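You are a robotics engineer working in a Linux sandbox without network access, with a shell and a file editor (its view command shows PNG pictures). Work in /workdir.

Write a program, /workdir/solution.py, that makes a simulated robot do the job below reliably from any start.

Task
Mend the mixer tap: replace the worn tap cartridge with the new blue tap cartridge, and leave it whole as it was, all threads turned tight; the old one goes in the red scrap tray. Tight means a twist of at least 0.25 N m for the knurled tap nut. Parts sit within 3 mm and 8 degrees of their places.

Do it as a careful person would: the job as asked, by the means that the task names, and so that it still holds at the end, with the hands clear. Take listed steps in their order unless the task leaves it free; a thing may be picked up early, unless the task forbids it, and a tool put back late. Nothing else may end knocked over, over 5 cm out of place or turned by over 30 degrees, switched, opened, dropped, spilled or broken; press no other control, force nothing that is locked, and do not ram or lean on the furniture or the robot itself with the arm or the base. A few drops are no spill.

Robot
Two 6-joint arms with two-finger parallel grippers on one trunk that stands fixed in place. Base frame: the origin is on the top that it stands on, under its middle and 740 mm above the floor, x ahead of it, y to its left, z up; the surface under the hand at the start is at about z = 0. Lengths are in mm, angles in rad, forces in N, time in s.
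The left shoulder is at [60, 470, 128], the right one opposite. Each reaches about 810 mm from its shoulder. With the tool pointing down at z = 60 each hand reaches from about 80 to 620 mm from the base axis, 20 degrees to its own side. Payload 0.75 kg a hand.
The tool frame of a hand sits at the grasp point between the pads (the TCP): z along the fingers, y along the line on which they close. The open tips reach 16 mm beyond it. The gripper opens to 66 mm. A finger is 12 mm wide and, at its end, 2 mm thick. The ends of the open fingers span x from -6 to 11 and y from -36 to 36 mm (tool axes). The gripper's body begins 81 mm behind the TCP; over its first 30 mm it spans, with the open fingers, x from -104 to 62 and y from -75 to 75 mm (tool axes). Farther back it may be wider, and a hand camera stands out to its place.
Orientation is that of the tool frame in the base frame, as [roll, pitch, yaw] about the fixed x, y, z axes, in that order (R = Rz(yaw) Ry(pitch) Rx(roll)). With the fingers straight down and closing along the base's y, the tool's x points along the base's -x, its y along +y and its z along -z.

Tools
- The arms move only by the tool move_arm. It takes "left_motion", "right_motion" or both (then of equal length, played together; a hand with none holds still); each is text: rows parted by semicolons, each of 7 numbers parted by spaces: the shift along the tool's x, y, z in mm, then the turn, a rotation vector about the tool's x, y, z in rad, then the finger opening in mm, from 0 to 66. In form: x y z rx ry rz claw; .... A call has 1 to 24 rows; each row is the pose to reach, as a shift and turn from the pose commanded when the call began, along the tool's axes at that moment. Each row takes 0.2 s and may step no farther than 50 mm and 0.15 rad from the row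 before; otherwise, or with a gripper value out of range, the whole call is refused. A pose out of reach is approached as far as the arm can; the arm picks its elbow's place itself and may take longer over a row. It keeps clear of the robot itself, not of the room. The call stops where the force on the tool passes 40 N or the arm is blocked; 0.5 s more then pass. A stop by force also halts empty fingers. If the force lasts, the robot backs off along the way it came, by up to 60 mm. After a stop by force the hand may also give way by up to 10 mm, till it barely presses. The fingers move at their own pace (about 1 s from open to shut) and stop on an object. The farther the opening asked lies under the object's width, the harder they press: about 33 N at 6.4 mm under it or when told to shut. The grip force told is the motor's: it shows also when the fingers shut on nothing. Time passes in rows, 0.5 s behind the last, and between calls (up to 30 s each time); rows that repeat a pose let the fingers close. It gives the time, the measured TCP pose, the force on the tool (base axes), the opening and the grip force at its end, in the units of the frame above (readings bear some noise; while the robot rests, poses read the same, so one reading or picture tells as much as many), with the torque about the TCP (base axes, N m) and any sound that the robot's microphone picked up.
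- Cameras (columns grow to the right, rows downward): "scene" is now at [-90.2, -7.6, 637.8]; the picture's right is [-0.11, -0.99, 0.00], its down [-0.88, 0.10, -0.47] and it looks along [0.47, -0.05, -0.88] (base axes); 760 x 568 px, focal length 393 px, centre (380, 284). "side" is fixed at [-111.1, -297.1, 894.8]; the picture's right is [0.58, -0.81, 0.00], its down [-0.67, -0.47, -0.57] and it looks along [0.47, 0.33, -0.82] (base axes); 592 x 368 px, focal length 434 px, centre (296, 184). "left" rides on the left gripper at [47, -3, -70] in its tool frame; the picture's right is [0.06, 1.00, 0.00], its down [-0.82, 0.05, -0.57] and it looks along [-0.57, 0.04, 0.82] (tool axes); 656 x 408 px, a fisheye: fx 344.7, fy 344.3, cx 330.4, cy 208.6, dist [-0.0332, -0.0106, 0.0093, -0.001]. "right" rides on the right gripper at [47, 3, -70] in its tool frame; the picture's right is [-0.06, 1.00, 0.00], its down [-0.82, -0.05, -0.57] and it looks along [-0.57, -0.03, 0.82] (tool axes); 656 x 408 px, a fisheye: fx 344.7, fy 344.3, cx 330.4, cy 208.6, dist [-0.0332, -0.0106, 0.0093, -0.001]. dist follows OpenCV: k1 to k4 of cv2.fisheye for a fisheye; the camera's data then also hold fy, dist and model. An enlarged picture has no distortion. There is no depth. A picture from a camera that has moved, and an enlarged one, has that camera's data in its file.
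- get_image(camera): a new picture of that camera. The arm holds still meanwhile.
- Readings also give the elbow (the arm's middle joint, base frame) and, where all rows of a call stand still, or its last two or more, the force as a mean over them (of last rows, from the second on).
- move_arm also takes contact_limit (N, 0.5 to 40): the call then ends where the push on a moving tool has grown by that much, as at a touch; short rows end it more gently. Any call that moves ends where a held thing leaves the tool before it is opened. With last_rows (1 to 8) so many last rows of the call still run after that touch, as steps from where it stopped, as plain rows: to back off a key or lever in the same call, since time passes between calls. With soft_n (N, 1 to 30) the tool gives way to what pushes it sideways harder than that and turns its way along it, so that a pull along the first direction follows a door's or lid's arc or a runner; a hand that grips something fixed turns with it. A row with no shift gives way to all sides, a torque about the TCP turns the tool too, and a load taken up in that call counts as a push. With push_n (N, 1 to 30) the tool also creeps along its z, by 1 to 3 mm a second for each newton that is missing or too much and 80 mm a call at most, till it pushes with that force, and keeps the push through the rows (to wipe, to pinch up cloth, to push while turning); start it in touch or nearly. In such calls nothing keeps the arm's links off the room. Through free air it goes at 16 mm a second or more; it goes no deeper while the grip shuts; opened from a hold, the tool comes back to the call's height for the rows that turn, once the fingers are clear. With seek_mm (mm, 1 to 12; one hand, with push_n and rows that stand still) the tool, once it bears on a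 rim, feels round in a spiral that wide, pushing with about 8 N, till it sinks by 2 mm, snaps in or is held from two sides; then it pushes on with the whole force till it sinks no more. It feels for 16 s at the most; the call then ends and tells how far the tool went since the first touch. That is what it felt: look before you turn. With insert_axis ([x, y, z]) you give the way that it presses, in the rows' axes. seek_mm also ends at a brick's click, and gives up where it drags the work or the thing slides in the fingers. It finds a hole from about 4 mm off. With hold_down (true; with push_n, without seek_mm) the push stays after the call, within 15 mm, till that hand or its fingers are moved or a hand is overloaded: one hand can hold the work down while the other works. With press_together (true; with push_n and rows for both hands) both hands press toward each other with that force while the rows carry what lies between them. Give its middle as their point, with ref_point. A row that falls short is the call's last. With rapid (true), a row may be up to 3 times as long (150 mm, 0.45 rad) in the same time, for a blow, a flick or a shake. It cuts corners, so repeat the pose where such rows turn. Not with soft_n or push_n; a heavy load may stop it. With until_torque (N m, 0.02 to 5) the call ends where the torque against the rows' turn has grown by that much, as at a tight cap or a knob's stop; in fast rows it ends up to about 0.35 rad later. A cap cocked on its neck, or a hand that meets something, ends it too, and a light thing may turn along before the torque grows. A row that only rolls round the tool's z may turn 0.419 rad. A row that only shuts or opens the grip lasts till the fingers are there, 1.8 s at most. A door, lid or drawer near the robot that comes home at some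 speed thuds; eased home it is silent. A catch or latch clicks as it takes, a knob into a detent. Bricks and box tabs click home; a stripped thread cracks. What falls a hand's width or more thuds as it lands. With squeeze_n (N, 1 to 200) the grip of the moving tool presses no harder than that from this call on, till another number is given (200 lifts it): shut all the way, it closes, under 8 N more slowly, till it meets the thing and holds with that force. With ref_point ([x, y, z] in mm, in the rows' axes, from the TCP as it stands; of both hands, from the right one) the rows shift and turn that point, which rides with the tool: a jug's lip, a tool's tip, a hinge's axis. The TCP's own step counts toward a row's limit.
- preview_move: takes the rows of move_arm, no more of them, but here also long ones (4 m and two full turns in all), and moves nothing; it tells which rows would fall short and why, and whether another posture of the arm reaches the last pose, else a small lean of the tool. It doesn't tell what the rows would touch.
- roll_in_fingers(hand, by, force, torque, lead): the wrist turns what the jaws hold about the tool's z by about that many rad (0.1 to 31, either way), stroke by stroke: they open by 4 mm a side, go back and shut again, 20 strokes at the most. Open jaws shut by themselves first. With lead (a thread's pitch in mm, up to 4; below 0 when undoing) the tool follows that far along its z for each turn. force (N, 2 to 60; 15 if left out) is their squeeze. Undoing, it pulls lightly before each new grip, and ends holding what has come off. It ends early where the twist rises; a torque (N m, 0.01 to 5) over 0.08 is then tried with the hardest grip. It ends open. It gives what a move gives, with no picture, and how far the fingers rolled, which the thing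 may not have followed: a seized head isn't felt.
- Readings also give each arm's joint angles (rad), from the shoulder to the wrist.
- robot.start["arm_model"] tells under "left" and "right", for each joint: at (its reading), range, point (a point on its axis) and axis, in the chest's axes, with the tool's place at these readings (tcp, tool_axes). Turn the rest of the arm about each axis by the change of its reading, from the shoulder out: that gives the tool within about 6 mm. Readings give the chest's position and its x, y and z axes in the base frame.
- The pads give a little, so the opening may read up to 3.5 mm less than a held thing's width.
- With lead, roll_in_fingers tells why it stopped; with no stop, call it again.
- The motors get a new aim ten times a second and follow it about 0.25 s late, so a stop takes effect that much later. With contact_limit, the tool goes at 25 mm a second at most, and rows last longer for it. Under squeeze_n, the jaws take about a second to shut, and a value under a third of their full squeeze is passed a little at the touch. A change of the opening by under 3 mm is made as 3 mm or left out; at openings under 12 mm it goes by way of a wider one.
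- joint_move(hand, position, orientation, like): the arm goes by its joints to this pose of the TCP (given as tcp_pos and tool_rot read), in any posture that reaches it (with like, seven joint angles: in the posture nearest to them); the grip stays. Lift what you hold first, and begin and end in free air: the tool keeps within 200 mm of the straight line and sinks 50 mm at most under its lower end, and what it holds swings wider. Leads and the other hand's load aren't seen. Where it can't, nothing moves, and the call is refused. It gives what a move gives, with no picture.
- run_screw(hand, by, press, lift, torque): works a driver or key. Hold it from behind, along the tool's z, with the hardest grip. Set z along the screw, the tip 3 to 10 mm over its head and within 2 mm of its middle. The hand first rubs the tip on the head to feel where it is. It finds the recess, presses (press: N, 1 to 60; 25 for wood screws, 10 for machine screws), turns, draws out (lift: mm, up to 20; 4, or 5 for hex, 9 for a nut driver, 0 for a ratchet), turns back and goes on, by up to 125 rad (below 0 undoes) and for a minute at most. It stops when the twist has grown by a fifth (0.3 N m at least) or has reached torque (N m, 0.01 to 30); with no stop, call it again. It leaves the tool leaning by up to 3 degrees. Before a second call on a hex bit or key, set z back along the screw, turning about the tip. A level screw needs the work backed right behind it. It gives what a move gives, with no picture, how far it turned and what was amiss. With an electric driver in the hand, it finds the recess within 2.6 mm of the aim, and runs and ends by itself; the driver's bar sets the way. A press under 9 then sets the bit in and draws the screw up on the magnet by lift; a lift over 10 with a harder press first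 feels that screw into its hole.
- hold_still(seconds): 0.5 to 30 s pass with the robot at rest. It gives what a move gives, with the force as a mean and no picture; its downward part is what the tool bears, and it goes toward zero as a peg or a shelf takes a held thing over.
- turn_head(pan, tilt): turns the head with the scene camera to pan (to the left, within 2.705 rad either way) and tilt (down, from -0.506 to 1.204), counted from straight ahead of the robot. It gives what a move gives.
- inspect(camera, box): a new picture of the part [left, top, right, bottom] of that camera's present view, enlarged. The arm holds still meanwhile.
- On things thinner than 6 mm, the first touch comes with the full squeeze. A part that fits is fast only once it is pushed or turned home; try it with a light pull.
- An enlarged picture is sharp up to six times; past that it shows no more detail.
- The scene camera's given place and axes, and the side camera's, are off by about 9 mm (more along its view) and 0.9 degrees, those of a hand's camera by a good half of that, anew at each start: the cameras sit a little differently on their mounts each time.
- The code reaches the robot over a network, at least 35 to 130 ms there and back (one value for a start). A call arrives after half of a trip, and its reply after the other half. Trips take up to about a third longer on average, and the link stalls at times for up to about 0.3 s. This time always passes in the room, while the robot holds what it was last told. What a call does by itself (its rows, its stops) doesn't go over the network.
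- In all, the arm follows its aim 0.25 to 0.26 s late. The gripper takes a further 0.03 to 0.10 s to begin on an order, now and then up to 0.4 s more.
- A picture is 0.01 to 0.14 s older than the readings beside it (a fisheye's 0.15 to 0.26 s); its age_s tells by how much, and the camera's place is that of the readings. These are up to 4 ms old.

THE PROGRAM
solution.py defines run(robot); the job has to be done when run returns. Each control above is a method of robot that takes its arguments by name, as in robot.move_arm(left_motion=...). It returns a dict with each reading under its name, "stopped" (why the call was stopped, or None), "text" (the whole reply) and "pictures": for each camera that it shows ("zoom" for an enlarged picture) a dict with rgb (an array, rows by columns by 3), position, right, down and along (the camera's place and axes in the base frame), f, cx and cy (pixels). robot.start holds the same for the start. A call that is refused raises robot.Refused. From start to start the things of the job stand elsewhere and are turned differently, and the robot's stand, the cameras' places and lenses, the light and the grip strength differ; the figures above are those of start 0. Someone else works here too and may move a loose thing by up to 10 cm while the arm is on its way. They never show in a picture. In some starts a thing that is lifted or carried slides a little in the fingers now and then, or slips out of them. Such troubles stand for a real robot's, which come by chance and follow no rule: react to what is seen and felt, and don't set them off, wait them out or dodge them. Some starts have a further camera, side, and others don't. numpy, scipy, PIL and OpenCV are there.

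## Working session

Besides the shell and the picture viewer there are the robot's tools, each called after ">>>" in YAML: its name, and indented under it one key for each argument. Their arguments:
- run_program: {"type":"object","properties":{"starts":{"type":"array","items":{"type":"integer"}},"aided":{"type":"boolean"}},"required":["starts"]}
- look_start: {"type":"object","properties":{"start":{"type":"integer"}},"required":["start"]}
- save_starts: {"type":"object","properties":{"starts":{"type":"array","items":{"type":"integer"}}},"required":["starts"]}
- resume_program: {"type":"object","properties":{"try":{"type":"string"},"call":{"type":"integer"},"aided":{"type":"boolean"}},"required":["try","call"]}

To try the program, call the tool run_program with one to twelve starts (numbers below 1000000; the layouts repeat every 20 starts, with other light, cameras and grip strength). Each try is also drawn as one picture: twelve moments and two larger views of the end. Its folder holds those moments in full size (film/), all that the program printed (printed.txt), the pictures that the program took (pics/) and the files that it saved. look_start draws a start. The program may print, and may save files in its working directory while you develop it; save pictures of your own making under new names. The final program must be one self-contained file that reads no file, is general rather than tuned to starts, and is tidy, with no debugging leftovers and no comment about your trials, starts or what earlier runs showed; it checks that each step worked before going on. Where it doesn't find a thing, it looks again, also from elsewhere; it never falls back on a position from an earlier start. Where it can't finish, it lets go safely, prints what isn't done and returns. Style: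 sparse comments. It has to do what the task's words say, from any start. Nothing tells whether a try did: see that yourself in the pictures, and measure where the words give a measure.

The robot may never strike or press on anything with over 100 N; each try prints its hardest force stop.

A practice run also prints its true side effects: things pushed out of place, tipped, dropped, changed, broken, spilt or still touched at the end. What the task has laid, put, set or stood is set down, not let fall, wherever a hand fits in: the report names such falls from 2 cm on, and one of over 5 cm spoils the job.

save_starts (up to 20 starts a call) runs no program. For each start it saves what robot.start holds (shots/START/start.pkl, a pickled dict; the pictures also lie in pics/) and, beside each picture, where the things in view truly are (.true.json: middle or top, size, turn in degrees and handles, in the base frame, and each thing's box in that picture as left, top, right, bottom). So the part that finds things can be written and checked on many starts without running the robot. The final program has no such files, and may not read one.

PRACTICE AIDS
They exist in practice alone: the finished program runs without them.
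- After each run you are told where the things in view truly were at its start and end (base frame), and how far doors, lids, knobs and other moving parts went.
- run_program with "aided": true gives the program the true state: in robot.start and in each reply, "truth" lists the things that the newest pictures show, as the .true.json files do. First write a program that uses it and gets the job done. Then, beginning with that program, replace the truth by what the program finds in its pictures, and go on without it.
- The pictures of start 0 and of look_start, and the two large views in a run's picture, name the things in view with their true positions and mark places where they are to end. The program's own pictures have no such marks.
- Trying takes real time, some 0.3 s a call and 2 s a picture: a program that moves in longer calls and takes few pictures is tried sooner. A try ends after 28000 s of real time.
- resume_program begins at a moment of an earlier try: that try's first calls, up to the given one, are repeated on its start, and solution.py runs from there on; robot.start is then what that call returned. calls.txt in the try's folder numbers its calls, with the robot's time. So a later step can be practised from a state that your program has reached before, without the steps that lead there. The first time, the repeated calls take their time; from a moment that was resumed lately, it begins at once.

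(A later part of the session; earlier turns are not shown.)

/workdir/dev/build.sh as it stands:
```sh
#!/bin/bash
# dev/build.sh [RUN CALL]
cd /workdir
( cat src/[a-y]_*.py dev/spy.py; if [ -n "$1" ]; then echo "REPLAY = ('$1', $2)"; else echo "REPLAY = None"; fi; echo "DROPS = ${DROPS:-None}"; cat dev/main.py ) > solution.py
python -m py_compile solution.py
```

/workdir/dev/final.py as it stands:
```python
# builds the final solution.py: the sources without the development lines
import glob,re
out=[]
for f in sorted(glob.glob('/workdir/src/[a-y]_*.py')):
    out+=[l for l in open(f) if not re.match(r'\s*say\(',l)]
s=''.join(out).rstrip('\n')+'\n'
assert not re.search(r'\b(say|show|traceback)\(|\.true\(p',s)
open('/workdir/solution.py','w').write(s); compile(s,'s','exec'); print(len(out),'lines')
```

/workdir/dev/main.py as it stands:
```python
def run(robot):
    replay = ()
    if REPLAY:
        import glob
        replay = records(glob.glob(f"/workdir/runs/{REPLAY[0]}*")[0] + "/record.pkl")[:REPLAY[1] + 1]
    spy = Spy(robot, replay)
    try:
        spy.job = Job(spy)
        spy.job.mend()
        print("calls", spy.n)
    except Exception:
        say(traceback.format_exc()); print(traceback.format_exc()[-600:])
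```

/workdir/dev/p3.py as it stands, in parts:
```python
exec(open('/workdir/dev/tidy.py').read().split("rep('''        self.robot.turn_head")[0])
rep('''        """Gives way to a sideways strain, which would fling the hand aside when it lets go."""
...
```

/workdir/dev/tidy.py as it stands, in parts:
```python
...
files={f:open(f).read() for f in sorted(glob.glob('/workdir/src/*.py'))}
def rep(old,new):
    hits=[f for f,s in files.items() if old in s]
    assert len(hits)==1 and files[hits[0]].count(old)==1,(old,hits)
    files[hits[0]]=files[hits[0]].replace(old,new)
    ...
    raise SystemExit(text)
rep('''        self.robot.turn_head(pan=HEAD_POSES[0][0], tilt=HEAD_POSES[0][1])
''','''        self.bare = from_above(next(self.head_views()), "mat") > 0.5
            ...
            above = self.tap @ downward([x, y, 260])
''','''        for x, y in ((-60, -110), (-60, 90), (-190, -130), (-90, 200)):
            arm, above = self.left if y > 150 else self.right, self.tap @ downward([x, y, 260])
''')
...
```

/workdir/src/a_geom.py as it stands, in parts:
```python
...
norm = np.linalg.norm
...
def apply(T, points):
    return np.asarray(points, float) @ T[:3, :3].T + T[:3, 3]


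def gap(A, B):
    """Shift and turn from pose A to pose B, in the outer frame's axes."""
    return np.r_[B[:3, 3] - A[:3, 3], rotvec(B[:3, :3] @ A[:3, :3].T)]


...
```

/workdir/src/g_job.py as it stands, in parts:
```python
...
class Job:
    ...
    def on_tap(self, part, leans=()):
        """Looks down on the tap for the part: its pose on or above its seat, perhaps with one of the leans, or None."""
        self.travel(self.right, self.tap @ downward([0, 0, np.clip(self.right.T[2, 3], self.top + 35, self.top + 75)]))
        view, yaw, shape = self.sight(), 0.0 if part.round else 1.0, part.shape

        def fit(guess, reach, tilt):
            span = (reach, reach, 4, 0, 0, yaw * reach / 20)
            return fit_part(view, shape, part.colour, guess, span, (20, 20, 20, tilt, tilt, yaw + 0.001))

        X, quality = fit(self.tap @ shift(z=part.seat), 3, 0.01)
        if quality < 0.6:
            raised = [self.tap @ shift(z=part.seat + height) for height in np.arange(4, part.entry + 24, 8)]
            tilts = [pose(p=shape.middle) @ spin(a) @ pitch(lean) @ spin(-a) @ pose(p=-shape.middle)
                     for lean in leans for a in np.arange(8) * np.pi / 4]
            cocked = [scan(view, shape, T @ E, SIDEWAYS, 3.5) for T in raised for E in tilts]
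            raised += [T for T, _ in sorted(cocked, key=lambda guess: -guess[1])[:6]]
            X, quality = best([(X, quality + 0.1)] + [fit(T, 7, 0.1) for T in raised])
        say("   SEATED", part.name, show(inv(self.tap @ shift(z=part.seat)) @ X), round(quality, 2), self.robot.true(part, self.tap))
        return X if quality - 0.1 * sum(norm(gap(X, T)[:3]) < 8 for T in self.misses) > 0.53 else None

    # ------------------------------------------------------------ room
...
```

>>> run_program:
  starts: [126,127,128,129,130,131,132,133,134,135,136,137]
  aided: true

```text
start 126: the program ran to its end; ended at 695 s after 591 calls; force stops 0; side effects: none; picture: runs/048_start126/film.png
truly, at the start (base frame, mm): blue tap cartridge middle [178.0, -224.0, 40.0], turned -26.0 degrees; chrome dome middle [200.0, -100.0, 131.0], turned -90.0 degrees; mixer lever middle [165.0, -100.0, 178.0], turned -90.0 degrees; red scrap tray top [170.0, 230.0, 4.0], turned -90.0 degrees; mixer tap leaflet middle [428.0, -59.0, 133.0], turned -83.0 degrees; red scrap tray middle [170.0, 230.0, 13.0], turned -90.0 degrees
truly, at the end (base frame, mm): blue tap cartridge middle [198.0, -100.0, 140.0], turned -89.0 degrees; chrome dome middle [200.0, -101.0, 131.0], turned -89.0 degrees; mixer lever middle [165.0, -100.0, 178.0], turned -90.0 degrees; worn tap cartridge middle [159.0, 245.0, 44.0], turned 88.0 degrees; red scrap tray top [170.0, 230.0, 4.0], turned -90.0 degrees; red scrap tray middle [170.0, 230.0, 13.0], turned -90.0 degrees; mixer tap leaflet middle [428.0, -59.0, 133.0], turned -83.0 degrees
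The tap is mended and the worn cartridge is in the tray.
calls 591

start 127: the program ran to its end; ended at 1024 s after 518 calls; force stops 0; side effects: none; picture: runs/048_start127/film.png
truly, at the start (base frame, mm): blue tap cartridge middle [55.0, -275.0, 40.0], turned -77.0 degrees; chrome dome middle [200.0, -100.0, 131.0], turned -90.0 degrees; mixer lever middle [166.0, -100.0, 178.0], turned -90.0 degrees; red scrap tray top [170.0, 230.0, 4.0], turned -90.0 degrees; mixer tap leaflet middle [422.0, 11.0, 133.0], turned -72.0 degrees; red scrap tray middle [170.0, 230.0, 13.0], turned -90.0 degrees
truly, at the end (base frame, mm): blue tap cartridge middle [55.0, -275.0, 40.0], turned -77.0 degrees; knurled tap nut middle [351.0, -329.0, 14.0], turned -177.0 degrees; hot limit ring middle [50.0, -176.0, 5.0], turned -91.0 degrees; chrome dome middle [291.0, -315.0, 31.0], turned -95.0 degrees; mixer lever middle [196.0, -266.0, 7.0], turned -90.0 degrees; worn tap cartridge middle [198.0, -100.0, 140.0], turned -90.0 degrees; red scrap tray top [170.0, 230.0, 4.0], turned -90.0 degrees; red scrap tray middle [170.0, 230.0, 13.0], turned -90.0 degrees
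Stopped: the nut was not found. Not done: take off the nut; put the worn cartridge in the tray; fit the blue cartridge; fit the nut; fit the ring; fit the dome; fit the lever
calls 518

start 128: the program ran to its end; ended at 690 s after 563 calls; force stops 0; side effects: none; picture: runs/048_start128/film.png
truly, at the start (base frame, mm): blue tap cartridge middle [232.0, -306.0, 40.0], turned -105.0 degrees; chrome dome middle [250.0, -50.0, 131.0], turned -90.0 degrees; mixer lever middle [216.0, -50.0, 178.0], turned -90.0 degrees; red scrap tray top [220.0, 280.0, 4.0], turned -90.0 degrees; mixer tap leaflet middle [511.0, -173.0, 133.0], turned -95.0 degrees; red scrap tray middle [220.0, 280.0, 13.0], turned -90.0 degrees
truly, at the end (base frame, mm): blue tap cartridge middle [248.0, -50.0, 140.0], turned -89.0 degrees; chrome dome middle [250.0, -50.0, 131.0], turned -91.0 degrees; mixer lever middle [216.0, -50.0, 178.0], turned -91.0 degrees; worn tap cartridge middle [208.0, 292.0, 44.0], turned -90.0 degrees; red scrap tray top [220.0, 280.0, 4.0], turned -90.0 degrees; red scrap tray middle [220.0, 280.0, 13.0], turned -90.0 degrees; mixer tap leaflet middle [511.0, -173.0, 133.0], turned -95.0 degrees
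The tap is mended and the worn cartridge is in the tray.
calls 563

start 129: the program ran to its end; ended at 651 s after 528 calls; force stops 0; side effects: none; picture: runs/048_start129/film.png
truly, at the start (base frame, mm): blue tap cartridge middle [240.0, -188.0, 40.0], turned 80.0 degrees; chrome dome middle [250.0, -50.0, 131.0], turned -90.0 degrees; mixer lever middle [216.0, -50.0, 178.0], turned -90.0 degrees; red scrap tray top [220.0, 280.0, 4.0], turned -90.0 degrees; mixer tap leaflet middle [496.0, 47.0, 133.0], turned -109.0 degrees; red scrap tray middle [220.0, 280.0, 13.0], turned -90.0 degrees
truly, at the end (base frame, mm): blue tap cartridge middle [248.0, -50.0, 140.0], turned -90.0 degrees; chrome dome middle [251.0, -50.0, 131.0], turned -92.0 degrees; mixer lever middle [216.0, -50.0, 178.0], turned -91.0 degrees; worn tap cartridge middle [215.0, 287.0, 44.0], turned -89.0 degrees; red scrap tray top [220.0, 280.0, 4.0], turned -90.0 degrees; red scrap tray middle [220.0, 280.0, 13.0], turned -90.0 degrees
The tap is mended and the worn cartridge is in the tray.
calls 528

start 130: the program ran to its end; ended at 571 s after 450 calls; force stops 0; side effects: none; picture: runs/048_start130/film.png
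truly, at the start (base frame, mm): blue tap cartridge middle [117.0, -248.0, 40.0], turned 154.0 degrees; chrome dome middle [200.0, -100.0, 131.0], turned -90.0 degrees; mixer lever middle [165.0, -100.0, 178.0], turned -90.0 degrees; red scrap tray top [170.0, 230.0, 4.0], turned -90.0 degrees; mixer tap leaflet middle [422.0, -60.0, 133.0], turned -100.0 degrees; red scrap tray middle [170.0, 230.0, 13.0], turned -90.0 degrees
truly, at the end (base frame, mm): blue tap cartridge middle [198.0, -100.0, 140.0], turned -90.0 degrees; chrome dome middle [200.0, -100.0, 131.0], turned -90.0 degrees; mixer lever middle [165.0, -100.0, 178.0], turned -90.0 degrees; worn tap cartridge middle [159.0, 233.0, 44.0], turned -90.0 degrees; red scrap tray top [170.0, 230.0, 4.0], turned -90.0 degrees; red scrap tray middle [170.0, 230.0, 13.0], turned -90.0 degrees; mixer tap leaflet middle [422.0, -60.0, 133.0], turned -100.0 degrees
The tap is mended and the worn cartridge is in the tray.
calls 450

start 131: the program ran to its end; ended at 1234 s after 757 calls; force stops 0; side effects: none; picture: runs/048_start131/film.png
truly, at the start (base frame, mm): blue tap cartridge middle [324.0, -282.0, 40.0], turned 14.0 degrees; chrome dome middle [250.0, -50.0, 131.0], turned -90.0 degrees; mixer lever middle [216.0, -50.0, 178.0], turned -90.0 degrees; red scrap tray top [220.0, 280.0, 4.0], turned -90.0 degrees; red scrap tray middle [220.0, 280.0, 13.0], turned -90.0 degrees; mixer tap leaflet middle [529.0, 25.0, 133.0], turned -83.0 degrees
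truly, at the end (base frame, mm): blue tap cartridge middle [248.0, -50.0, 140.0], turned -90.0 degrees; chrome dome middle [250.0, -50.0, 131.0], turned -89.0 degrees; mixer lever middle [216.0, -50.0, 178.0], turned -90.0 degrees; worn tap cartridge middle [207.0, 294.0, 44.0], turned 90.0 degrees; red scrap tray top [220.0, 280.0, 4.0], turned -90.0 degrees; red scrap tray middle [220.0, 280.0, 13.0], turned -90.0 degrees
The tap is mended and the worn cartridge is in the tray.
calls 757

start 132: the program ran to its end; ended at 676 s after 529 calls; force stops 0; side effects: none; picture: runs/048_start132/film.png
truly, at the start (base frame, mm): blue tap cartridge middle [252.0, -271.0, 40.0], turned 23.0 degrees; chrome dome middle [250.0, -50.0, 131.0], turned -90.0 degrees; mixer lever middle [216.0, -50.0, 178.0], turned -90.0 degrees; red scrap tray top [220.0, 280.0, 4.0], turned -90.0 degrees; mixer tap leaflet middle [521.0, 1.0, 133.0], turned -101.0 degrees; red scrap tray middle [220.0, 280.0, 13.0], turned -90.0 degrees
truly, at the end (base frame, mm): blue tap cartridge middle [248.0, -49.0, 140.0], turned -90.0 degrees; chrome dome middle [249.0, -50.0, 131.0], turned -90.0 degrees; mixer lever middle [216.0, -50.0, 178.0], turned -90.0 degrees; worn tap cartridge middle [204.0, 292.0, 44.0], turned -90.0 degrees; red scrap tray top [220.0, 280.0, 4.0], turned -90.0 degrees; red scrap tray middle [220.0, 280.0, 13.0], turned -90.0 degrees
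The tap is mended and the worn cartridge is in the tray.
calls 529

start 133: the program ran to its end; ended at 645 s after 465 calls; force stops 0; side effects: none; picture: runs/048_start133/film.png
truly, at the start (base frame, mm): blue tap cartridge middle [237.0, -239.0, 40.0], turned 34.0 degrees; chrome dome middle [200.0, -100.0, 131.0], turned -90.0 degrees; mixer lever middle [165.0, -100.0, 178.0], turned -90.0 degrees; red scrap tray top [170.0, 230.0, 4.0], turned -90.0 degrees; mixer tap leaflet middle [440.0, 20.0, 133.0], turned -96.0 degrees; red scrap tray middle [170.0, 230.0, 13.0], turned -90.0 degrees
truly, at the end (base frame, mm): blue tap cartridge middle [198.0, -100.0, 140.0], turned -89.0 degrees; chrome dome middle [199.0, -100.0, 131.0], turned -89.0 degrees; mixer lever middle [166.0, -100.0, 178.0], turned -89.0 degrees; worn tap cartridge middle [214.0, 201.0, 28.0], turned -120.0 degrees; red scrap tray top [170.0, 230.0, 4.0], turned -90.0 degrees; red scrap tray middle [170.0, 230.0, 13.0], turned -90.0 degrees
The tap is mended and the worn cartridge is in the tray.
calls 465

start 134: the program ran to its end; ended at 1290 s after 668 calls; force stops 1, the hardest at 40 N; side effects: none; picture: runs/048_start134/film.png
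truly, at the start (base frame, mm): blue tap cartridge middle [196.0, -172.0, 40.0], turned 154.0 degrees; chrome dome middle [350.0, -150.0, 131.0], turned -90.0 degrees; mixer lever middle [316.0, -150.0, 178.0], turned -90.0 degrees; red scrap tray top [320.0, 180.0, 4.0], turned -90.0 degrees; mixer tap leaflet middle [571.0, -245.0, 133.0], turned -88.0 degrees; red scrap tray middle [320.0, 180.0, 13.0], turned -90.0 degrees
truly, at the end (base frame, mm): blue tap cartridge middle [348.0, -149.0, 140.0], turned -89.0 degrees; knurled tap nut middle [265.0, -146.0, 112.0], turned -94.0 degrees; hot limit ring middle [335.0, -379.0, 5.0], turned -90.0 degrees; chrome dome middle [195.0, -75.0, 31.0], turned -90.0 degrees; mixer lever middle [250.0, -306.0, 7.0], turned -90.0 degrees; worn tap cartridge middle [305.0, 194.0, 44.0], turned -90.0 degrees; red scrap tray top [320.0, 180.0, 4.0], turned -90.0 degrees; red scrap tray middle [320.0, 180.0, 13.0], turned -90.0 degrees; mixer tap leaflet middle [571.0, -245.0, 133.0], turned -88.0 degrees
Stopped: the nut was not gripped. Not done: fit the nut; fit the ring; fit the dome; fit the lever
calls 668

start 135: the program ran to its end; ended at 662 s after 529 calls; force stops 0; side effects: none; picture: runs/048_start135/film.png
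truly, at the start (base frame, mm): blue tap cartridge middle [188.0, -230.0, 40.0], turned 60.0 degrees; chrome dome middle [200.0, -100.0, 131.0], turned -90.0 degrees; mixer lever middle [166.0, -100.0, 178.0], turned -90.0 degrees; red scrap tray top [170.0, 230.0, 4.0], turned -90.0 degrees; mixer tap leaflet middle [466.0, -139.0, 133.0], turned -98.0 degrees; red scrap tray middle [170.0, 230.0, 13.0], turned -90.0 degrees
truly, at the end (base frame, mm): blue tap cartridge middle [198.0, -100.0, 140.0], turned -90.0 degrees; chrome dome middle [199.0, -101.0, 131.0], turned -90.0 degrees; mixer lever middle [166.0, -100.0, 178.0], turned -90.0 degrees; worn tap cartridge middle [155.0, 244.0, 44.0], turned -1.0 degrees; red scrap tray top [170.0, 230.0, 4.0], turned -90.0 degrees; red scrap tray middle [170.0, 230.0, 13.0], turned -90.0 degrees; mixer tap leaflet middle [466.0, -139.0, 133.0], turned -98.0 degrees
The tap is mended and the worn cartridge is in the tray.
calls 529

start 136: the program ran to its end; ended at 2145 s after 1048 calls; force stops 4, the hardest at 50 N; side effects: none; picture: runs/048_start136/film.png
truly, at the start (base frame, mm): blue tap cartridge middle [110.0, -289.0, 40.0], turned -81.0 degrees; chrome dome middle [250.0, -50.0, 131.0], turned -90.0 degrees; mixer lever middle [216.0, -50.0, 178.0], turned -90.0 degrees; red scrap tray top [220.0, 280.0, 4.0], turned -90.0 degrees; mixer tap leaflet middle [470.0, -55.0, 133.0], turned -108.0 degrees; red scrap tray middle [220.0, 280.0, 13.0], turned -90.0 degrees
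truly, at the end (base frame, mm): blue tap cartridge middle [248.0, -50.0, 140.0], turned -90.0 degrees; chrome dome middle [250.0, -50.0, 131.0], turned -90.0 degrees; mixer lever middle [216.0, -49.0, 178.0], turned -91.0 degrees; worn tap cartridge middle [209.0, 286.0, 44.0], turned -87.0 degrees; red scrap tray top [215.0, 282.0, 4.0], turned -92.0 degrees; red scrap tray middle [215.0, 282.0, 13.0], turned -92.0 degrees
The tap is mended and the worn cartridge is in the tray.
calls 1048

start 137: the program ran to its end; ended at 609 s after 471 calls; force stops 0; side effects: none; picture: runs/048_start137/film.png
truly, at the start (base frame, mm): blue tap cartridge middle [221.0, -261.0, 40.0], turned -63.0 degrees; chrome dome middle [250.0, -50.0, 131.0], turned -90.0 degrees; mixer lever middle [215.0, -50.0, 178.0], turned -90.0 degrees; red scrap tray top [220.0, 280.0, 4.0], turned -90.0 degrees; mixer tap leaflet middle [483.0, -85.0, 133.0], turned -70.0 degrees; red scrap tray middle [220.0, 280.0, 13.0], turned -90.0 degrees
truly, at the end (base frame, mm): blue tap cartridge middle [248.0, -50.0, 140.0], turned -90.0 degrees; chrome dome middle [250.0, -50.0, 131.0], turned -91.0 degrees; mixer lever middle [215.0, -50.0, 178.0], turned -90.0 degrees; worn tap cartridge middle [213.0, 287.0, 44.0], turned -90.0 degrees; red scrap tray top [220.0, 280.0, 4.0], turned -90.0 degrees; red scrap tray middle [220.0, 280.0, 13.0], turned -90.0 degrees; mixer tap leaflet middle [483.0, -85.0, 133.0], turned -70.0 degrees
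The tap is mended and the worn cartridge is in the tray.
calls 471
```

```bash
cd /workdir; for s in 127 134; do echo == $s; grep -E "^(!|TAKE|PUT|SCRAP|search nut|   SEATED nut|   on table nut)" runs/048_start$s/log.txt | cut -c1-170 | awk '!/^search/ || ++n<14' | head -44; done
```

```text
== 127
TAKE OFF lever
TAKE OFF dome
! DROP dome [3.0 -0.3 178.5 | 0.1 0.0 179.7] 0.0
TAKE OFF ring
! DROP ring [-16.2 -7.9 222.6 | -0.1 0.1 179.7] 0.0
! RECOVER ring the ring slipped out of the fingers [-16.2 -6.7 226.9 | 0.0 0.6 180.0]
TAKE OFF nut
! DROP nut [109.4 -157.2 197.3 | -1.3 0.4 -179.8] -0.3
! RECOVER nut the nut slipped out of the fingers [116.6 -156.3 210.0 | 16.4 1.8 179.7]
search nut [ 256.37 -317.97   20.  ] 0.02 0.00 0.00 0.00 [285.1 -312.0 0.0 | 0.0 0.0 -0.2] TRUE c=357 -330 14 foot=0 yaw=-87 tilt=180
search nut [ 384.   -333.91   20.  ] 0.02 0.09 0.19 0.08 [359.3 -332.8 0.0 | 0.0 0.0 -32.4] TRUE c=357 -330 14 foot=0 yaw=-87 tilt=180
search nut [ 260.38 -315.44   20.  ] 0.02 0.00 0.00 0.00 [285.5 -308.4 0.0 | 0.0 0.0 -0.2] TRUE c=357 -330 14 foot=0 yaw=-87 tilt=180
search nut [ 383.23 -330.53   20.  ] 0.02 0.07 0.15 0.06 [355.7 -328.2 0.0 | 0.0 0.0 -37.3] TRUE c=357 -330 14 foot=0 yaw=-87 tilt=180
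search nut [ 197.27 -235.27   20.  ] 0.02 0.00 0.00 0.00 [195.6 -261.1 0.0 | 0.0 0.0 -0.2] TRUE c=357 -330 14 foot=0 yaw=-87 tilt=180
search nut [ 204.7  -151.42   20.  ] 0.02 0.00 0.00 0.00 [177.9 -158.6 18.0 | 0.0 0.0 -0.2] TRUE c=357 -330 14 foot=0 yaw=-87 tilt=180
search nut [ 204.7  -151.42   20.  ] 0.15 -0.05 -0.05 -0.05 [182.4 -154.5 7.8 | -0.0 -12.5 -0.2] TRUE c=357 -330 14 foot=0 yaw=-87 tilt=180
search nut [ 256.54 -321.02   20.  ] 0.02 0.00 0.00 0.00 [276.9 -314.6 0.0 | 0.0 0.0 -0.2] TRUE c=357 -330 14 foot=0 yaw=-87 tilt=180
search nut [ 384.97 -340.88   20.  ] 0.02 0.12 0.22 0.10 [359.3 -336.1 0.0 | 0.0 0.0 -28.9] TRUE c=357 -330 14 foot=0 yaw=-87 tilt=180
search nut [ 354.36 -365.74   20.  ] 0.02 0.07 0.21 0.05 [379.4 -348.9 0.0 | 0.0 0.0 148.9] TRUE c=357 -330 14 foot=0 yaw=-87 tilt=180
search nut [157.92 150.95  20.  ] 0.04 -0.01 -0.01 -0.01 [136.5 174.3 4.0 | 0.0 0.0 -0.2] TRUE c=357 -330 14 foot=0 yaw=-87 tilt=180
search nut [ 141.2  -118.27   20.  ] 0.04 -0.01 -0.01 -0.01 [145.5 -108.4 18.0 | 0.0 0.0 -0.3] TRUE c=357 -330 14 foot=0 yaw=-87 tilt=180
search nut [ 141.2  -118.27   20.  ] 0.15 -0.05 0.35 0.08 [157.3 -151.1 18.0 | -28.5 -0.8 177.1] TRUE c=357 -330 14 foot=0 yaw=-87 tilt=180
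! RECOVER nut the nut is out of reach [72.3 -308.2 297.1 | -0.9 0.8 -179.9]
   SEATED nut [1.4 -0.3 -3.8 | -0.2 0.1 0.0] 0.5 TRUE c=151 -229 14 foot=0 yaw=-87 tilt=180
   on table nut [177.4 -51.9 8.9 | 0.1 -0.0 -179.8] 0.23 TRUE c=357 -330 14 foot=0 yaw=-87 tilt=180
   on table nut [122.5 -49.6 21.0 | 0.1 -0.0 -0.2] 0.22 TRUE c=357 -330 14 foot=0 yaw=-87 tilt=180
! RECOVER nut the nut was not found [72.6 -305.7 296.5 | -1.0 0.7 -179.6]
   SEATED nut [-3.8 -2.2 -15.8 | -7.4 5.1 0.5] 0.53 TRUE c=151 -229 14 foot=0 yaw=-87 tilt=180
! RECOVER nut the nut was not gripped [-4.6 0.7 121.2 | 7.5 -4.6 -179.6]
   SEATED nut [-4.6 0.1 -3.4 | -0.2 0.1 0.0] 0.45 TRUE c=151 -229 14 foot=0 yaw=-87 tilt=180
! RECOVER nut the nut was not found [73.4 -306.9 297.1 | -0.8 0.9 -179.6]
   SEATED nut [2.6 -0.4 -8.5 | -0.4 0.0 0.0] 0.5 TRUE c=151 -229 14 foot=0 yaw=-87 tilt=180
! RECOVER nut the nut was not found [73.2 -306.2 296.1 | -0.9 0.8 -179.5]
   SEATED nut [1.9 0.2 -14.7 | -21.1 -0.3 0.0] 0.52 TRUE c=151 -229 14 foot=0 yaw=-87 tilt=180
   on table nut [184.5 -1.3 36.5 | 0.8 5.3 -87.6] 0.0 TRUE c=357 -330 14 foot=0 yaw=-87 tilt=180
== 134
TAKE OFF lever
TAKE OFF dome
TAKE OFF ring
TAKE OFF nut
SCRAP worn cartridge
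PUT ON blue cartridge
PUT ON nut
   on table nut [112.5 -148.1 -0.8 | -0.4 -0.2 -0.6] 0.83 TRUE c=111 -150 14 foot=0 yaw=-55 tilt=0
   on table nut [112.4 -147.8 -0.1 | -0.4 -0.2 -0.6] 0.81 TRUE c=111 -150 14 foot=0 yaw=-55 tilt=0
   on table nut [111.8 -148.1 0.3 | -0.4 -0.2 -0.6] 0.82 TRUE c=111 -150 14 foot=0 yaw=-55 tilt=0
! DROP nut [-63.2 7.6 231.4 | 0.1 0.8 -178.3] 0.12
! RECOVER nut the nut slipped out of the fingers [-58.4 -0.8 231.4 | -7.3 0.9 -180.0]
   SEATED nut [-4.1 0.4 -19.5 | -1.5 0.1 0.0] 0.63 TRUE c=-85 6 113 foot=79 yaw=-10 tilt=90
! RECOVER nut the nut was not gripped [-4.4 -1.8 116.4 | 1.3 -0.3 179.9]
search nut [ 325.26 -193.21   20.  ] 0.02 0.09 0.26 0.10 [291.0 -210.9 18.0 | 0.0 0.0 80.5] TRUE c=261 -146 113 foot=79 yaw=-10 tilt=90
search nut [ 325.26 -193.21   20.  ] 0.15 0.04 0.11 0.03 [315.5 -202.3 5.4 | -0.1 -12.8 93.8] TRUE c=261 -146 113 foot=79 yaw=-10 tilt=90
search nut [ 251.38 -275.7    20.  ] 0.02 0.00 0.00 0.00 [233.1 -299.7 0.0 | 0.0 0.0 -0.5] TRUE c=261 -146 113 foot=79 yaw=-10 tilt=90
search nut [ 178.88 -196.04   20.  ] 0.02 0.00 0.00 0.00 [195.9 -180.5 0.0 | 0.0 0.0 -0.5] TRUE c=261 -146 113 foot=79 yaw=-10 tilt=90
search nut [ 171.15 -104.59   20.  ] 0.02 0.00 0.00 0.00 [190.5 -84.0 0.0 | 0.0 0.0 -0.5] TRUE c=261 -146 113 foot=79 yaw=-10 tilt=90
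search nut [189.48 -37.    20.  ] 0.02 0.00 0.00 0.00 [198.7 -58.8 0.0 | 0.0 0.0 -0.5] TRUE c=261 -146 113 foot=79 yaw=-10 tilt=90
search nut [ 330.36 -199.74   20.  ] 0.02 0.10 0.22 0.10 [309.9 -191.6 18.0 | 0.0 0.0 -82.2] TRUE c=261 -146 113 foot=79 yaw=-10 tilt=90
search nut [ 330.36 -199.74   20.  ] 0.15 0.06 0.15 0.05 [294.2 -167.6 14.4 | 0.3 -12.5 -12.8] TRUE c=261 -146 113 foot=79 yaw=-10 tilt=90
search nut [ 394.43 -224.33   20.  ] 0.02 0.01 0.07 0.04 [359.4 -208.2 18.0 | 0.0 0.0 -80.2] TRUE c=261 -146 113 foot=79 yaw=-10 tilt=90
search nut [ 394.43 -224.33   20.  ] 0.15 0.01 0.02 -0.01 [367.0 -202.3 12.0 | -4.0 -14.6 -84.8] TRUE c=261 -146 113 foot=79 yaw=-10 tilt=90
search nut [ 188.22 -120.13   20.  ] 0.02 0.00 0.00 0.00 [194.2 -101.1 0.0 | 0.0 0.0 -0.5] TRUE c=261 -146 113 foot=79 yaw=-10 tilt=90
search nut [ 177.99 -197.54   20.  ] 0.02 0.00 0.00 0.00 [201.9 -196.5 0.0 | 0.0 0.0 -0.5] TRUE c=261 -146 113 foot=79 yaw=-10 tilt=90
search nut [ 254.09 -332.55   20.  ] 0.02 0.00 0.00 0.00 [249.7 -319.7 0.0 | 0.0 0.0 -0.5] TRUE c=261 -146 113 foot=79 yaw=-10 tilt=90
! RECOVER nut the nut is out of reach [-66.6 -257.4 296.1 | -0.4 -0.3 -179.6]
   SEATED nut [-1.4 2.5 -16.1 | -11.0 -5.4 -1.0] 0.56 TRUE c=-85 6 113 foot=79 yaw=-10 tilt=90
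! RECOVER nut the nut is out of reach [-65.7 -259.1 295.1 | -0.8 -0.3 -179.6]
   SEATED nut [-5.0 2.9 -15.0 | -3.7 -5.3 -0.6] 0.44 TRUE c=-85 6 113 foot=79 yaw=-10 tilt=90
   on table nut [275.7 -102.6 14.9 | -7.2 0.0 -0.6] 0.48 TRUE c=261 -146 113 foot=79 yaw=-10 tilt=90
! RECOVER nut the nut is out of reach [-65.3 -259.9 297.0 | -0.5 -0.2 -179.2]
   SEATED nut [5.0 -0.0 -14.4 | -25.2 2.3 -0.1] 0.45 TRUE c=-85 9 112 foot=79 yaw=-10 tilt=90
   on table nut [254.0 -98.6 27.2 | 0.3 -0.0 -1.2] 0.0 TRUE c=261 -143 112 foot=79 yaw=-10 tilt=90
   on table nut [252.3 -112.2 7.8 | 1.0 -0.0 -0.6] 0.0 TRUE c=261 -146 112 foot=79 yaw=-7 tilt=90
! RECOVER nut the nut was not found [-66.0 -259.4 293.5 | -0.6 -0.1 -179.1]
   SEATED nut [-4.2 0.2 -19.4 | -1.3 -0.1 -0.0] 0.63 TRUE c=-85 4 112 foot=79 yaw=-4 tilt=90
```

View /workdir/runs/048_start127/film.png

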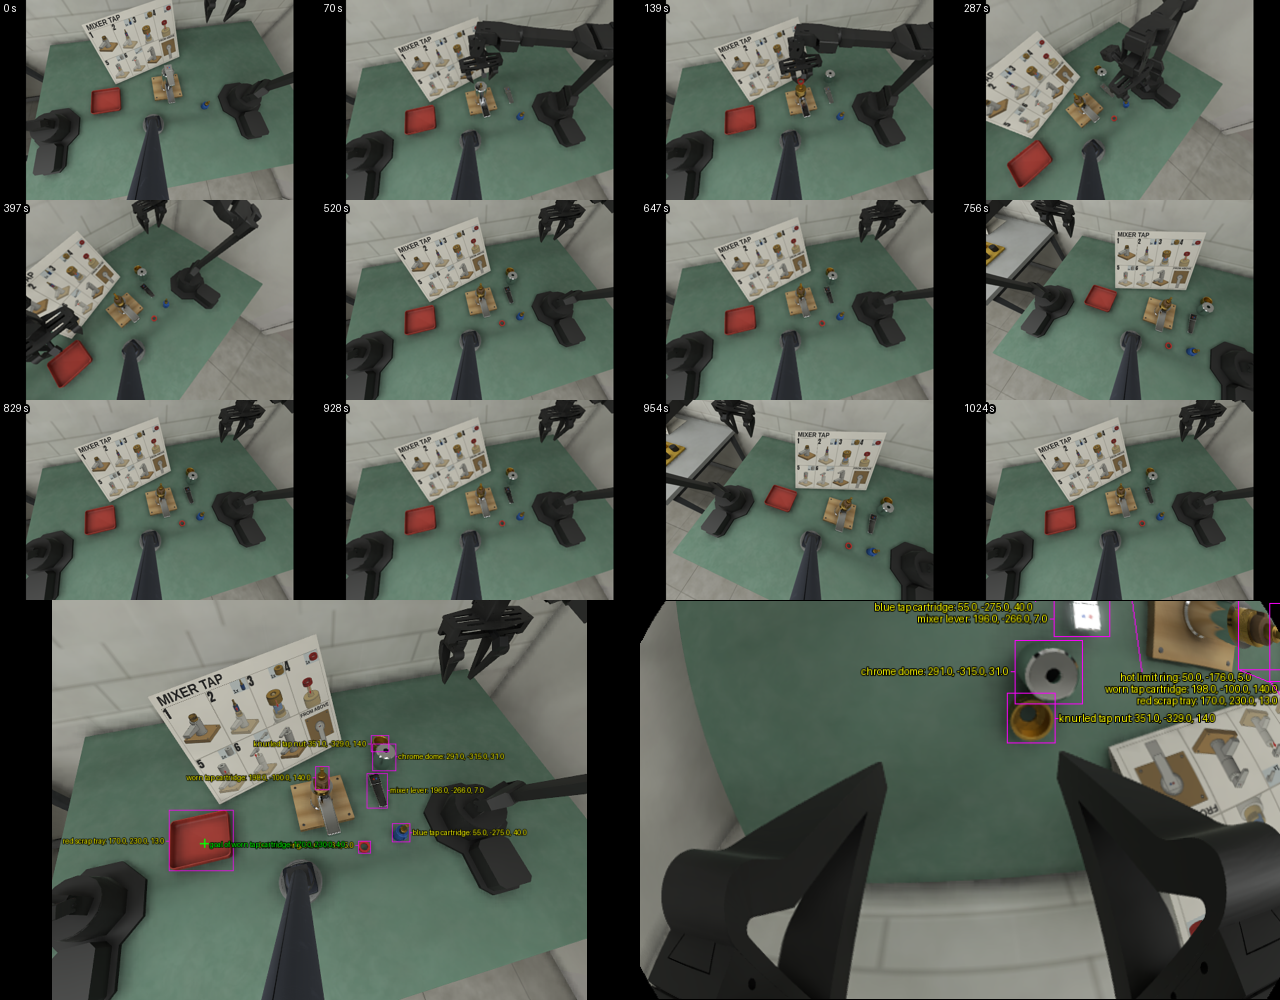

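```bash
cd /workdir; grep -E "^(!|TAKE|PUT|SCRAP|   grasp|   down)|stopped in.*(40|passed)" runs/048_start136/log.txt | cut -c1-150 | head -70
```

```text
TAKE OFF lever
   down [107.8 -144.2 -0.3 | 0.4 -0.0 0.8] TRUE c=71 -142 8 foot=-10 yaw=0 tilt=8
TAKE OFF dome
   down [180.6 -203.2 -0.3 | -0.2 -0.0 1.2] TRUE c=179 -202 31 foot=0 yaw=1 tilt=0
TAKE OFF ring
   down [104.0 -207.8 -1.1 | 0.0 -0.2 0.6] TRUE c=102 -206 5 foot=0 yaw=0 tilt=0
TAKE OFF nut
! DROP nut [0.3 -0.7 187.8 | -0.6 -1.2 -179.4] 0.0
! RECOVER nut the nut slipped out of the fingers [0.3 -0.7 185.4 | -0.6 -1.4 -179.7]
   down [304.8 -355.7 0.2 | 0.0 -0.0 0.8] TRUE c=304 -356 14 foot=0 yaw=-80 tilt=1
SCRAP worn cartridge
! DROP worn cartridge [-33.0 32.9 226.8 | 0.3 -0.0 179.9] 0.06
! RECOVER worn cartridge the worn cartridge slipped out of the fingers [-34.8 33.6 233.7 | -2.2 0.5 -179.9]
   grasp left [51.5 -0.0 -48.5 | 57.3 0.0 -180.0] 1 1 17.0
  #235 t=348.9 l 3 [ 1.59  4.24 26.61 -0.03  0.    0.02 17.  ]  p=[115.9, -6.6, 52.3] w=15.7 g=0.2 F=[-1.1, 6.5, 1.0] T=[-0.47, -0.14, 0.04] stopped i
   grasp left [102.7 0.0 -40.8 | -54.7 0.0 180.0] 1 1 17.0
  #289 t=524.2 l 2 [-0.53 -2.8  16.27  0.02 -0.    0.   17.  ]  p=[109.3, -4.3, 36.6] w=15.4 g=0.0 F=[-1.2, 6.3, 4.1] T=[-0.72, -0.21, 0.23] stopped i
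! RECOVER worn cartridge the worn cartridge is out of reach [24.5 -359.1 296.4 | -0.4 0.7 179.4]
! RECOVER worn cartridge the worn cartridge is out of reach [24.9 -358.5 297.3 | -0.4 0.7 179.5]
! RECOVER worn cartridge the worn cartridge is out of reach [23.2 -358.9 296.8 | -0.4 0.9 179.5]
! RECOVER worn cartridge the worn cartridge is out of reach [25.5 -358.2 297.5 | -0.4 0.7 179.6]
   grasp left [47.5 -0.0 -48.5 | 57.3 0.0 -180.0] 1 1 17.0
  #528 t=1307.7 l 2 [ 1.51  3.45 17.   -0.03  0.   -0.   17.  ]  p=[123.2, -2.8, 34.4] w=16.5 g=0.1 F=[-0.2, 2.9, -0.6] T=[-0.2, 0.02, -0.02] stopped 
   grasp left [102.7 0.0 -40.8 | -54.7 0.0 180.0] 1 1 17.0
   down [264.6 120.4 4.7 | -0.5 0.1 45.1] TRUE c=297 151 15 foot=-2 yaw=147 tilt=92
   grasp left [-8.4 0.0 -40.9 | -39.9 0.0 0.0] 1 0 46.0
  #630 t=1544.9 l 1 [ 0.39  2.58 11.1  -0.02 -0.    0.02 46.  ]  p=[288.2, 154.2, 19.6] w=45.1 g=0.0 F=[0.3, 3.5, 16.7] T=[0.01, 0.48, -0.18] stopped 
   grasp left [-31.4 -0.0 -17.3 | 39.9 0.0 -0.0] 1 0 46.0
   down [168.6 98.1 8.1 | 0.2 0.1 -44.5] TRUE c=186 106 41 foot=-1 yaw=-172 tilt=3
   grasp left [0.0 0.0 0.0 | 0.0 0.0 0.0] 0 0 30
   down [207.7 291.4 7.7 | 0.3 0.2 0.9] TRUE c=211 288 45 foot=4 yaw=2 tilt=3
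PUT ON blue cartridge
   grasp right [0.0 0.0 0.0 | 0.0 0.0 0.0] 0 0 30
PUT ON nut
   grasp right [0.0 0.0 0.0 | 0.0 0.0 0.0] 0 0 65.0
! stuck [0.4 1.1 6.5 | -0.2 -1.3 -0.0]
PUT ON ring
   grasp right [0.0 0.0 0.0 | 0.0 0.0 0.0] 0 0 45.0
! DROP ring [-146.4 -157.5 36.1 | 0.7 -0.4 179.7] -0.0
! RECOVER ring the ring slipped out of the fingers [-148.1 -161.3 29.5 | 0.2 -1.5 179.8]
   grasp right [0.0 0.0 0.0 | 0.0 0.0 0.0] 0 0 45.0
! stuck [0.7 0.8 7.4 | -0.5 -0.3 -0.2]
PUT ON dome
   grasp right [0.0 0.0 0.0 | 0.0 0.0 0.0] 0 0 66
PUT ON lever
   grasp right [0.0 0.0 0.0 | -0.0 0.0 0.0] 0 0 46.0
```

```bash
cd /workdir; cat > /tmp/p.py <<'EOF'
exec(open('/workdir/dev/tidy.py').read().split("rep('''        self.robot.turn_head")[0])
rep('''        for x, y in ((-60, -110), (-60, 90), (-190, -130), (-90, 200)):
''','''        posts = (-60, -110), (-60, 90), (-190, -130), (-90, 200), (70, -240)
        for x, y in sorted(posts, key=lambda post: norm(apply(self.tap, [*post, 0]) - part.last)):
''')
rep('''        return X if quality - 0.1 * sum(norm(gap(X, T)[:3]) < 8 for T in self.misses) > 0.53 else None
''','''        quality -= 0.1 * sum(norm(gap(X, T)[:3]) < 8 for T in self.misses)
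        return X if quality > 0.53 and X[2, 3] > part.seat - 8 else None
''')
for f,s in files.items(): open(f,'w').write(s)
EOF
python /tmp/p.py; grep -n -A12 "RECOVER nut the nut slipped" runs/048_start127/log.txt | cut -c1-120 | head -16; grep -h "SEATED" runs/043*/log.txt runs/038*/log.txt | awk '{print $2, $3=="cartridge"? $6 : $5}' | sort -k1,1 -k2,2n | awk '{a[$1]=a[$1]" "$2} END{for(k in a) print k, a[k]}' | cut -c1-260
```

```text
220:! RECOVER nut the nut slipped out of the fingers [116.6 -156.3 210.0 | 16.4 1.8 179.7]
221-  #175 t=224.6 r 2 [ 0.   0.   0.   0.   0.   0.  65.2]  p=[322.7, -260.3, 208.4] w=64.8 g=0.1 F=[1.9, 3.2, 0.2] T=[
222-  #176 t=225.6 r 2 [-0.19 -0.01  0.06 -0.    0.   -0.   65.2 ]  p=[322.7, -260.3, 208.4] w=64.8 g=0.1 F=[1.1, 1.9, 0
223-  #177 t=226.3 r 1 [-2.89 -0.25 -9.56  0.    0.    0.   65.2 ]  p=[321.7, -261.4, 213.5] w=64.8 g=0.1 F=[-0.5, 0.6, 
224-  #178 t=228.8 r 9 [  22.53 -152.41  -90.03    0.01    0.31    0.     65.2 ]  p=[280.1, -412.6, 299.1] w=64.8 g=0.1 
225-  #179 t=229.8 r turn_head  {'pan': -0.25, 'tilt': 1.1} p=[280.2, -412.7, 299.4] w=64.8 g=0.1 F=[-0.7, 0.2, -3.7] T=
226-  #180 t=230.9 r hold_still  {'seconds': 0.5} p=[280.0, -412.7, 299.8] w=64.8 g=0.1 F=[-0.5, -0.1, -2.8] T=[-0.03, -
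227-  #181 pic {'camera': 'scene'}
228-  #182 pic {'camera': 'scene', 'box': [427, 202, 526, 275]}
229-search nut [ 256.37 -317.97   20.  ] 0.02 0.00 0.00 0.00 [285.1 -312.0 0.0 | 0.0 0.0 -0.2] TRUE c=357 -330 14 foot=0
230-  #183 pic {'camera': 'scene', 'box': [417, 158, 507, 225]}
231-search nut [ 384.   -333.91   20.  ] 0.02 0.09 0.19 0.08 [359.3 -332.8 0.0 | 0.0 0.0 -32.4] TRUE c=357 -330 14 foot=
232-  #184 t=238.8 r turn_head  {'pan': 0.35, 'tilt': 1.1} p=[280.2, -412.9, 301.1] w=64.8 g=0.0 F=[1.0, 1.1, -1.1] T=[-
nut  -1.6 -1.4 -1.4 -1.4 -1.0 -0.9 -0.9 -0.9 -0.8 -0.7 -0.7 -0.6 -0.4 -0.3 -0.2 -0.2 -0.2 -0.2 0.1 0.1 0.1 0.2 0.4 0.6
ring  -2.0 -1.5 -1.4 -1.3 -1.1 -1.0 -1.0 -0.9 -0.9 -0.7 -0.7 -0.5 -0.5 -0.3 -0.2 -0.1 0.0 0.0 0.1 0.2 0.2 0.3 0.3 0.4
lever  -2.2 -2.1 -1.4 -0.7 -0.6 -0.2 -0.2 -0.1 -0.0 -0.0 0.2 0.3 0.4 0.8 0.9 1.0 1.0 1.1 1.1 1.1 1.2 1.3 1.3 1.3 1.3 2.1
dome  -0.6 -0.5 -0.4 -0.3 -0.3 -0.2 -0.1 0.0 0.1 0.1 0.1 0.2 0.2 0.2 0.2 0.2 0.3 0.3 0.3 0.4 0.4 0.4 0.5 0.5
blue  -1.6 -1.6 -0.7 -0.7 -0.7 -0.6 -0.6 -0.3 -0.3 -0.3 -0.2 -0.2 -0.0 0.0 0.1 0.1 0.2 0.2 0.2 0.3 0.3 0.3 0.3 0.4
```

```bash
cd /workdir; dev/build.sh 048_start127 178
```

```text
(no output)
```

>>> resume_program:
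  try: "048_start127"
  call: 178
  aided: true

```text
start 127: the program ran to its end; ended at 727 s after 404 calls; force stops 0; side effects: none; picture: runs/049_start127/film.png
truly, at the start (base frame, mm): blue tap cartridge middle [55.0, -275.0, 40.0], turned -77.0 degrees; chrome dome middle [200.0, -100.0, 131.0], turned -90.0 degrees; mixer lever middle [166.0, -100.0, 178.0], turned -90.0 degrees; red scrap tray top [170.0, 230.0, 4.0], turned -90.0 degrees; mixer tap leaflet middle [422.0, 11.0, 133.0], turned -72.0 degrees; red scrap tray middle [170.0, 230.0, 13.0], turned -90.0 degrees
truly, at the end (base frame, mm): blue tap cartridge middle [198.0, -100.0, 140.0], turned -90.0 degrees; chrome dome middle [200.0, -100.0, 131.0], turned -92.0 degrees; mixer lever middle [166.0, -100.0, 178.0], turned -90.0 degrees; worn tap cartridge middle [159.0, 239.0, 44.0], turned -90.0 degrees; red scrap tray top [170.0, 230.0, 4.0], turned -90.0 degrees; red scrap tray middle [170.0, 230.0, 13.0], turned -90.0 degrees
The tap is mended and the worn cartridge is in the tray.
calls 582
```

```bash
cd /workdir; grep -E "^(!|TAKE|PUT|SCRAP|search nut|   grasp|   on table nut)" runs/049_start127/log.txt | cut -c1-170 | sed -n '8,60p'
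```

```text
search nut [ 384.12 -333.93   20.  ] 0.02 0.10 0.19 0.08 [359.3 -332.8 0.0 | 0.0 0.0 -32.5] TRUE c=357 -330 14 foot=0 yaw=-87 tilt=180
search nut [ 261.42 -316.6    20.  ] 0.02 0.00 0.00 0.00 [286.2 -309.1 0.0 | 0.0 0.0 -0.2] TRUE c=357 -330 14 foot=0 yaw=-87 tilt=180
search nut [ 383.14 -330.34   20.  ] 0.02 0.06 0.14 0.07 [375.3 -343.5 0.0 | 0.0 0.0 142.2] TRUE c=357 -330 14 foot=0 yaw=-87 tilt=180
search nut [ 197.26 -235.29   20.  ] 0.02 0.00 0.00 0.00 [196.1 -261.1 0.0 | 0.0 0.0 -0.2] TRUE c=357 -330 14 foot=0 yaw=-87 tilt=180
search nut [ 204.65 -151.31   20.  ] 0.02 0.00 0.00 0.00 [177.8 -158.5 18.0 | 0.0 0.0 -0.2] TRUE c=357 -330 14 foot=0 yaw=-87 tilt=180
search nut [ 204.65 -151.31   20.  ] 0.15 -0.05 -0.05 -0.05 [182.3 -154.3 7.8 | -0.0 -12.5 -0.2] TRUE c=357 -330 14 foot=0 yaw=-87 tilt=180
search nut [ 256.11 -320.58   20.  ] 0.02 0.00 0.00 0.00 [271.8 -309.0 0.0 | 0.0 0.0 -0.2] TRUE c=357 -330 14 foot=0 yaw=-87 tilt=180
search nut [ 385.3 -340.4   20. ] 0.02 0.12 0.23 0.10 [358.3 -336.2 0.0 | 0.0 0.0 -31.6] TRUE c=357 -330 14 foot=0 yaw=-87 tilt=180
search nut [ 355.69 -366.13   20.  ] 0.02 0.07 0.22 0.08 [358.5 -336.4 0.0 | 0.0 0.0 -32.1] TRUE c=357 -330 14 foot=0 yaw=-87 tilt=180
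search nut [ 274.72 -314.69   20.  ] 0.04 -0.01 -0.01 -0.01 [293.1 -321.3 0.0 | 0.0 0.0 -0.3] TRUE c=357 -330 14 foot=0 yaw=-87 tilt=180
search nut [ 302.05 -342.42   20.  ] 0.04 -0.01 -0.01 -0.01 [303.1 -321.7 0.0 | 0.0 0.0 -0.3] TRUE c=357 -330 14 foot=0 yaw=-87 tilt=180
search nut [ 359.57 -339.08   20.  ] 0.04 0.47 0.35 0.65 [353.0 -333.5 0.0 | 0.0 0.0 -0.2] TRUE c=357 -330 14 foot=0 yaw=-87 tilt=180
   grasp right [9.6 -0.0 26.8 | -41.1 0.0 0.0] 2 1 65.0
   on table nut [355.6 -333.7 -1.0 | -0.9 0.9 -30.2] 0.9 TRUE c=357 -330 14 foot=0 yaw=-87 tilt=180
   on table nut [354.5 -332.8 -0.4 | -0.9 0.9 -30.2] 0.83 TRUE c=357 -330 14 foot=0 yaw=-87 tilt=180
   on table nut [355.0 -333.0 -0.1 | -0.7 1.0 -30.2] 0.78 TRUE c=357 -330 14 foot=0 yaw=-87 tilt=180
   grasp right [25.5 0.0 -2.8 | -39.9 0.0 0.0] 1 0 65.0
   on table nut [333.1 -441.4 2.2 | 0.5 0.5 44.4] 0.86 TRUE c=345 -429 25 foot=-9 yaw=45 tilt=90
   on table nut [333.3 -441.0 1.0 | 0.5 0.5 44.6] 0.86 TRUE c=345 -429 25 foot=-9 yaw=45 tilt=90
   on table nut [333.2 -440.5 0.8 | 0.6 0.6 44.5] 0.91 TRUE c=345 -429 25 foot=-9 yaw=45 tilt=90
   grasp right [0.0 0.0 0.0 | 0.0 0.0 0.0] 0 0 65.0
   on table nut [425.9 -367.0 1.8 | 0.1 0.5 44.5] 0.67 TRUE c=428 -363 14 foot=0 yaw=99 tilt=0
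   on table nut [426.8 -365.3 1.2 | 0.1 0.7 44.5] 0.75 TRUE c=428 -363 14 foot=0 yaw=99 tilt=0
   on table nut [426.4 -365.9 0.2 | 0.3 0.9 44.5] 0.84 TRUE c=428 -363 14 foot=0 yaw=99 tilt=0
SCRAP worn cartridge
   grasp left [0.0 0.0 0.0 | 0.0 0.0 0.0] 0 0 30
PUT ON blue cartridge
   grasp right [0.0 0.0 0.0 | 0.0 0.0 0.0] 0 0 30
PUT ON nut
   grasp right [0.0 0.0 0.0 | 0.0 0.0 0.0] 0 0 65.0
   on table nut [323.6 -442.7 0.3 | 0.2 0.2 -0.8] 0.75 TRUE c=327 -439 14 foot=0 yaw=54 tilt=0
   on table nut [323.8 -441.4 -0.1 | 0.3 0.2 -0.8] 0.79 TRUE c=327 -439 14 foot=0 yaw=54 tilt=0
   on table nut [324.4 -441.5 0.2 | 0.2 0.4 -0.8] 0.87 TRUE c=327 -439 14 foot=0 yaw=54 tilt=0
PUT ON ring
   grasp right [0.0 0.0 0.0 | 0.0 0.0 0.0] 0 0 45.0
PUT ON dome
   grasp right [0.0 0.0 0.0 | 0.0 0.0 0.0] 0 0 66
PUT ON lever
   grasp right [0.0 0.0 0.0 | -0.0 0.0 0.0] 0 0 46.0
```

```bash
cd /workdir; cp -r src dev/src_v15; python dev/final.py; awk 'length>120' solution.py | wc -l; grep -n -E "open\(|pickle|truth|start[0-9]|import " solution.py; python -m pyflakes solution.py 2>&1 | head; cp solution.py dev/final_v15.py
```

```text
1570 lines
0
2:import collections
3:import contextlib
4:import copy
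5:import itertools
6:import re
8:import cv2
9:import numpy as np
10:from scipy.optimize import least_squares
11:from scipy.spatial.transform import Rotation
python3.13: No module named pyflakes
```

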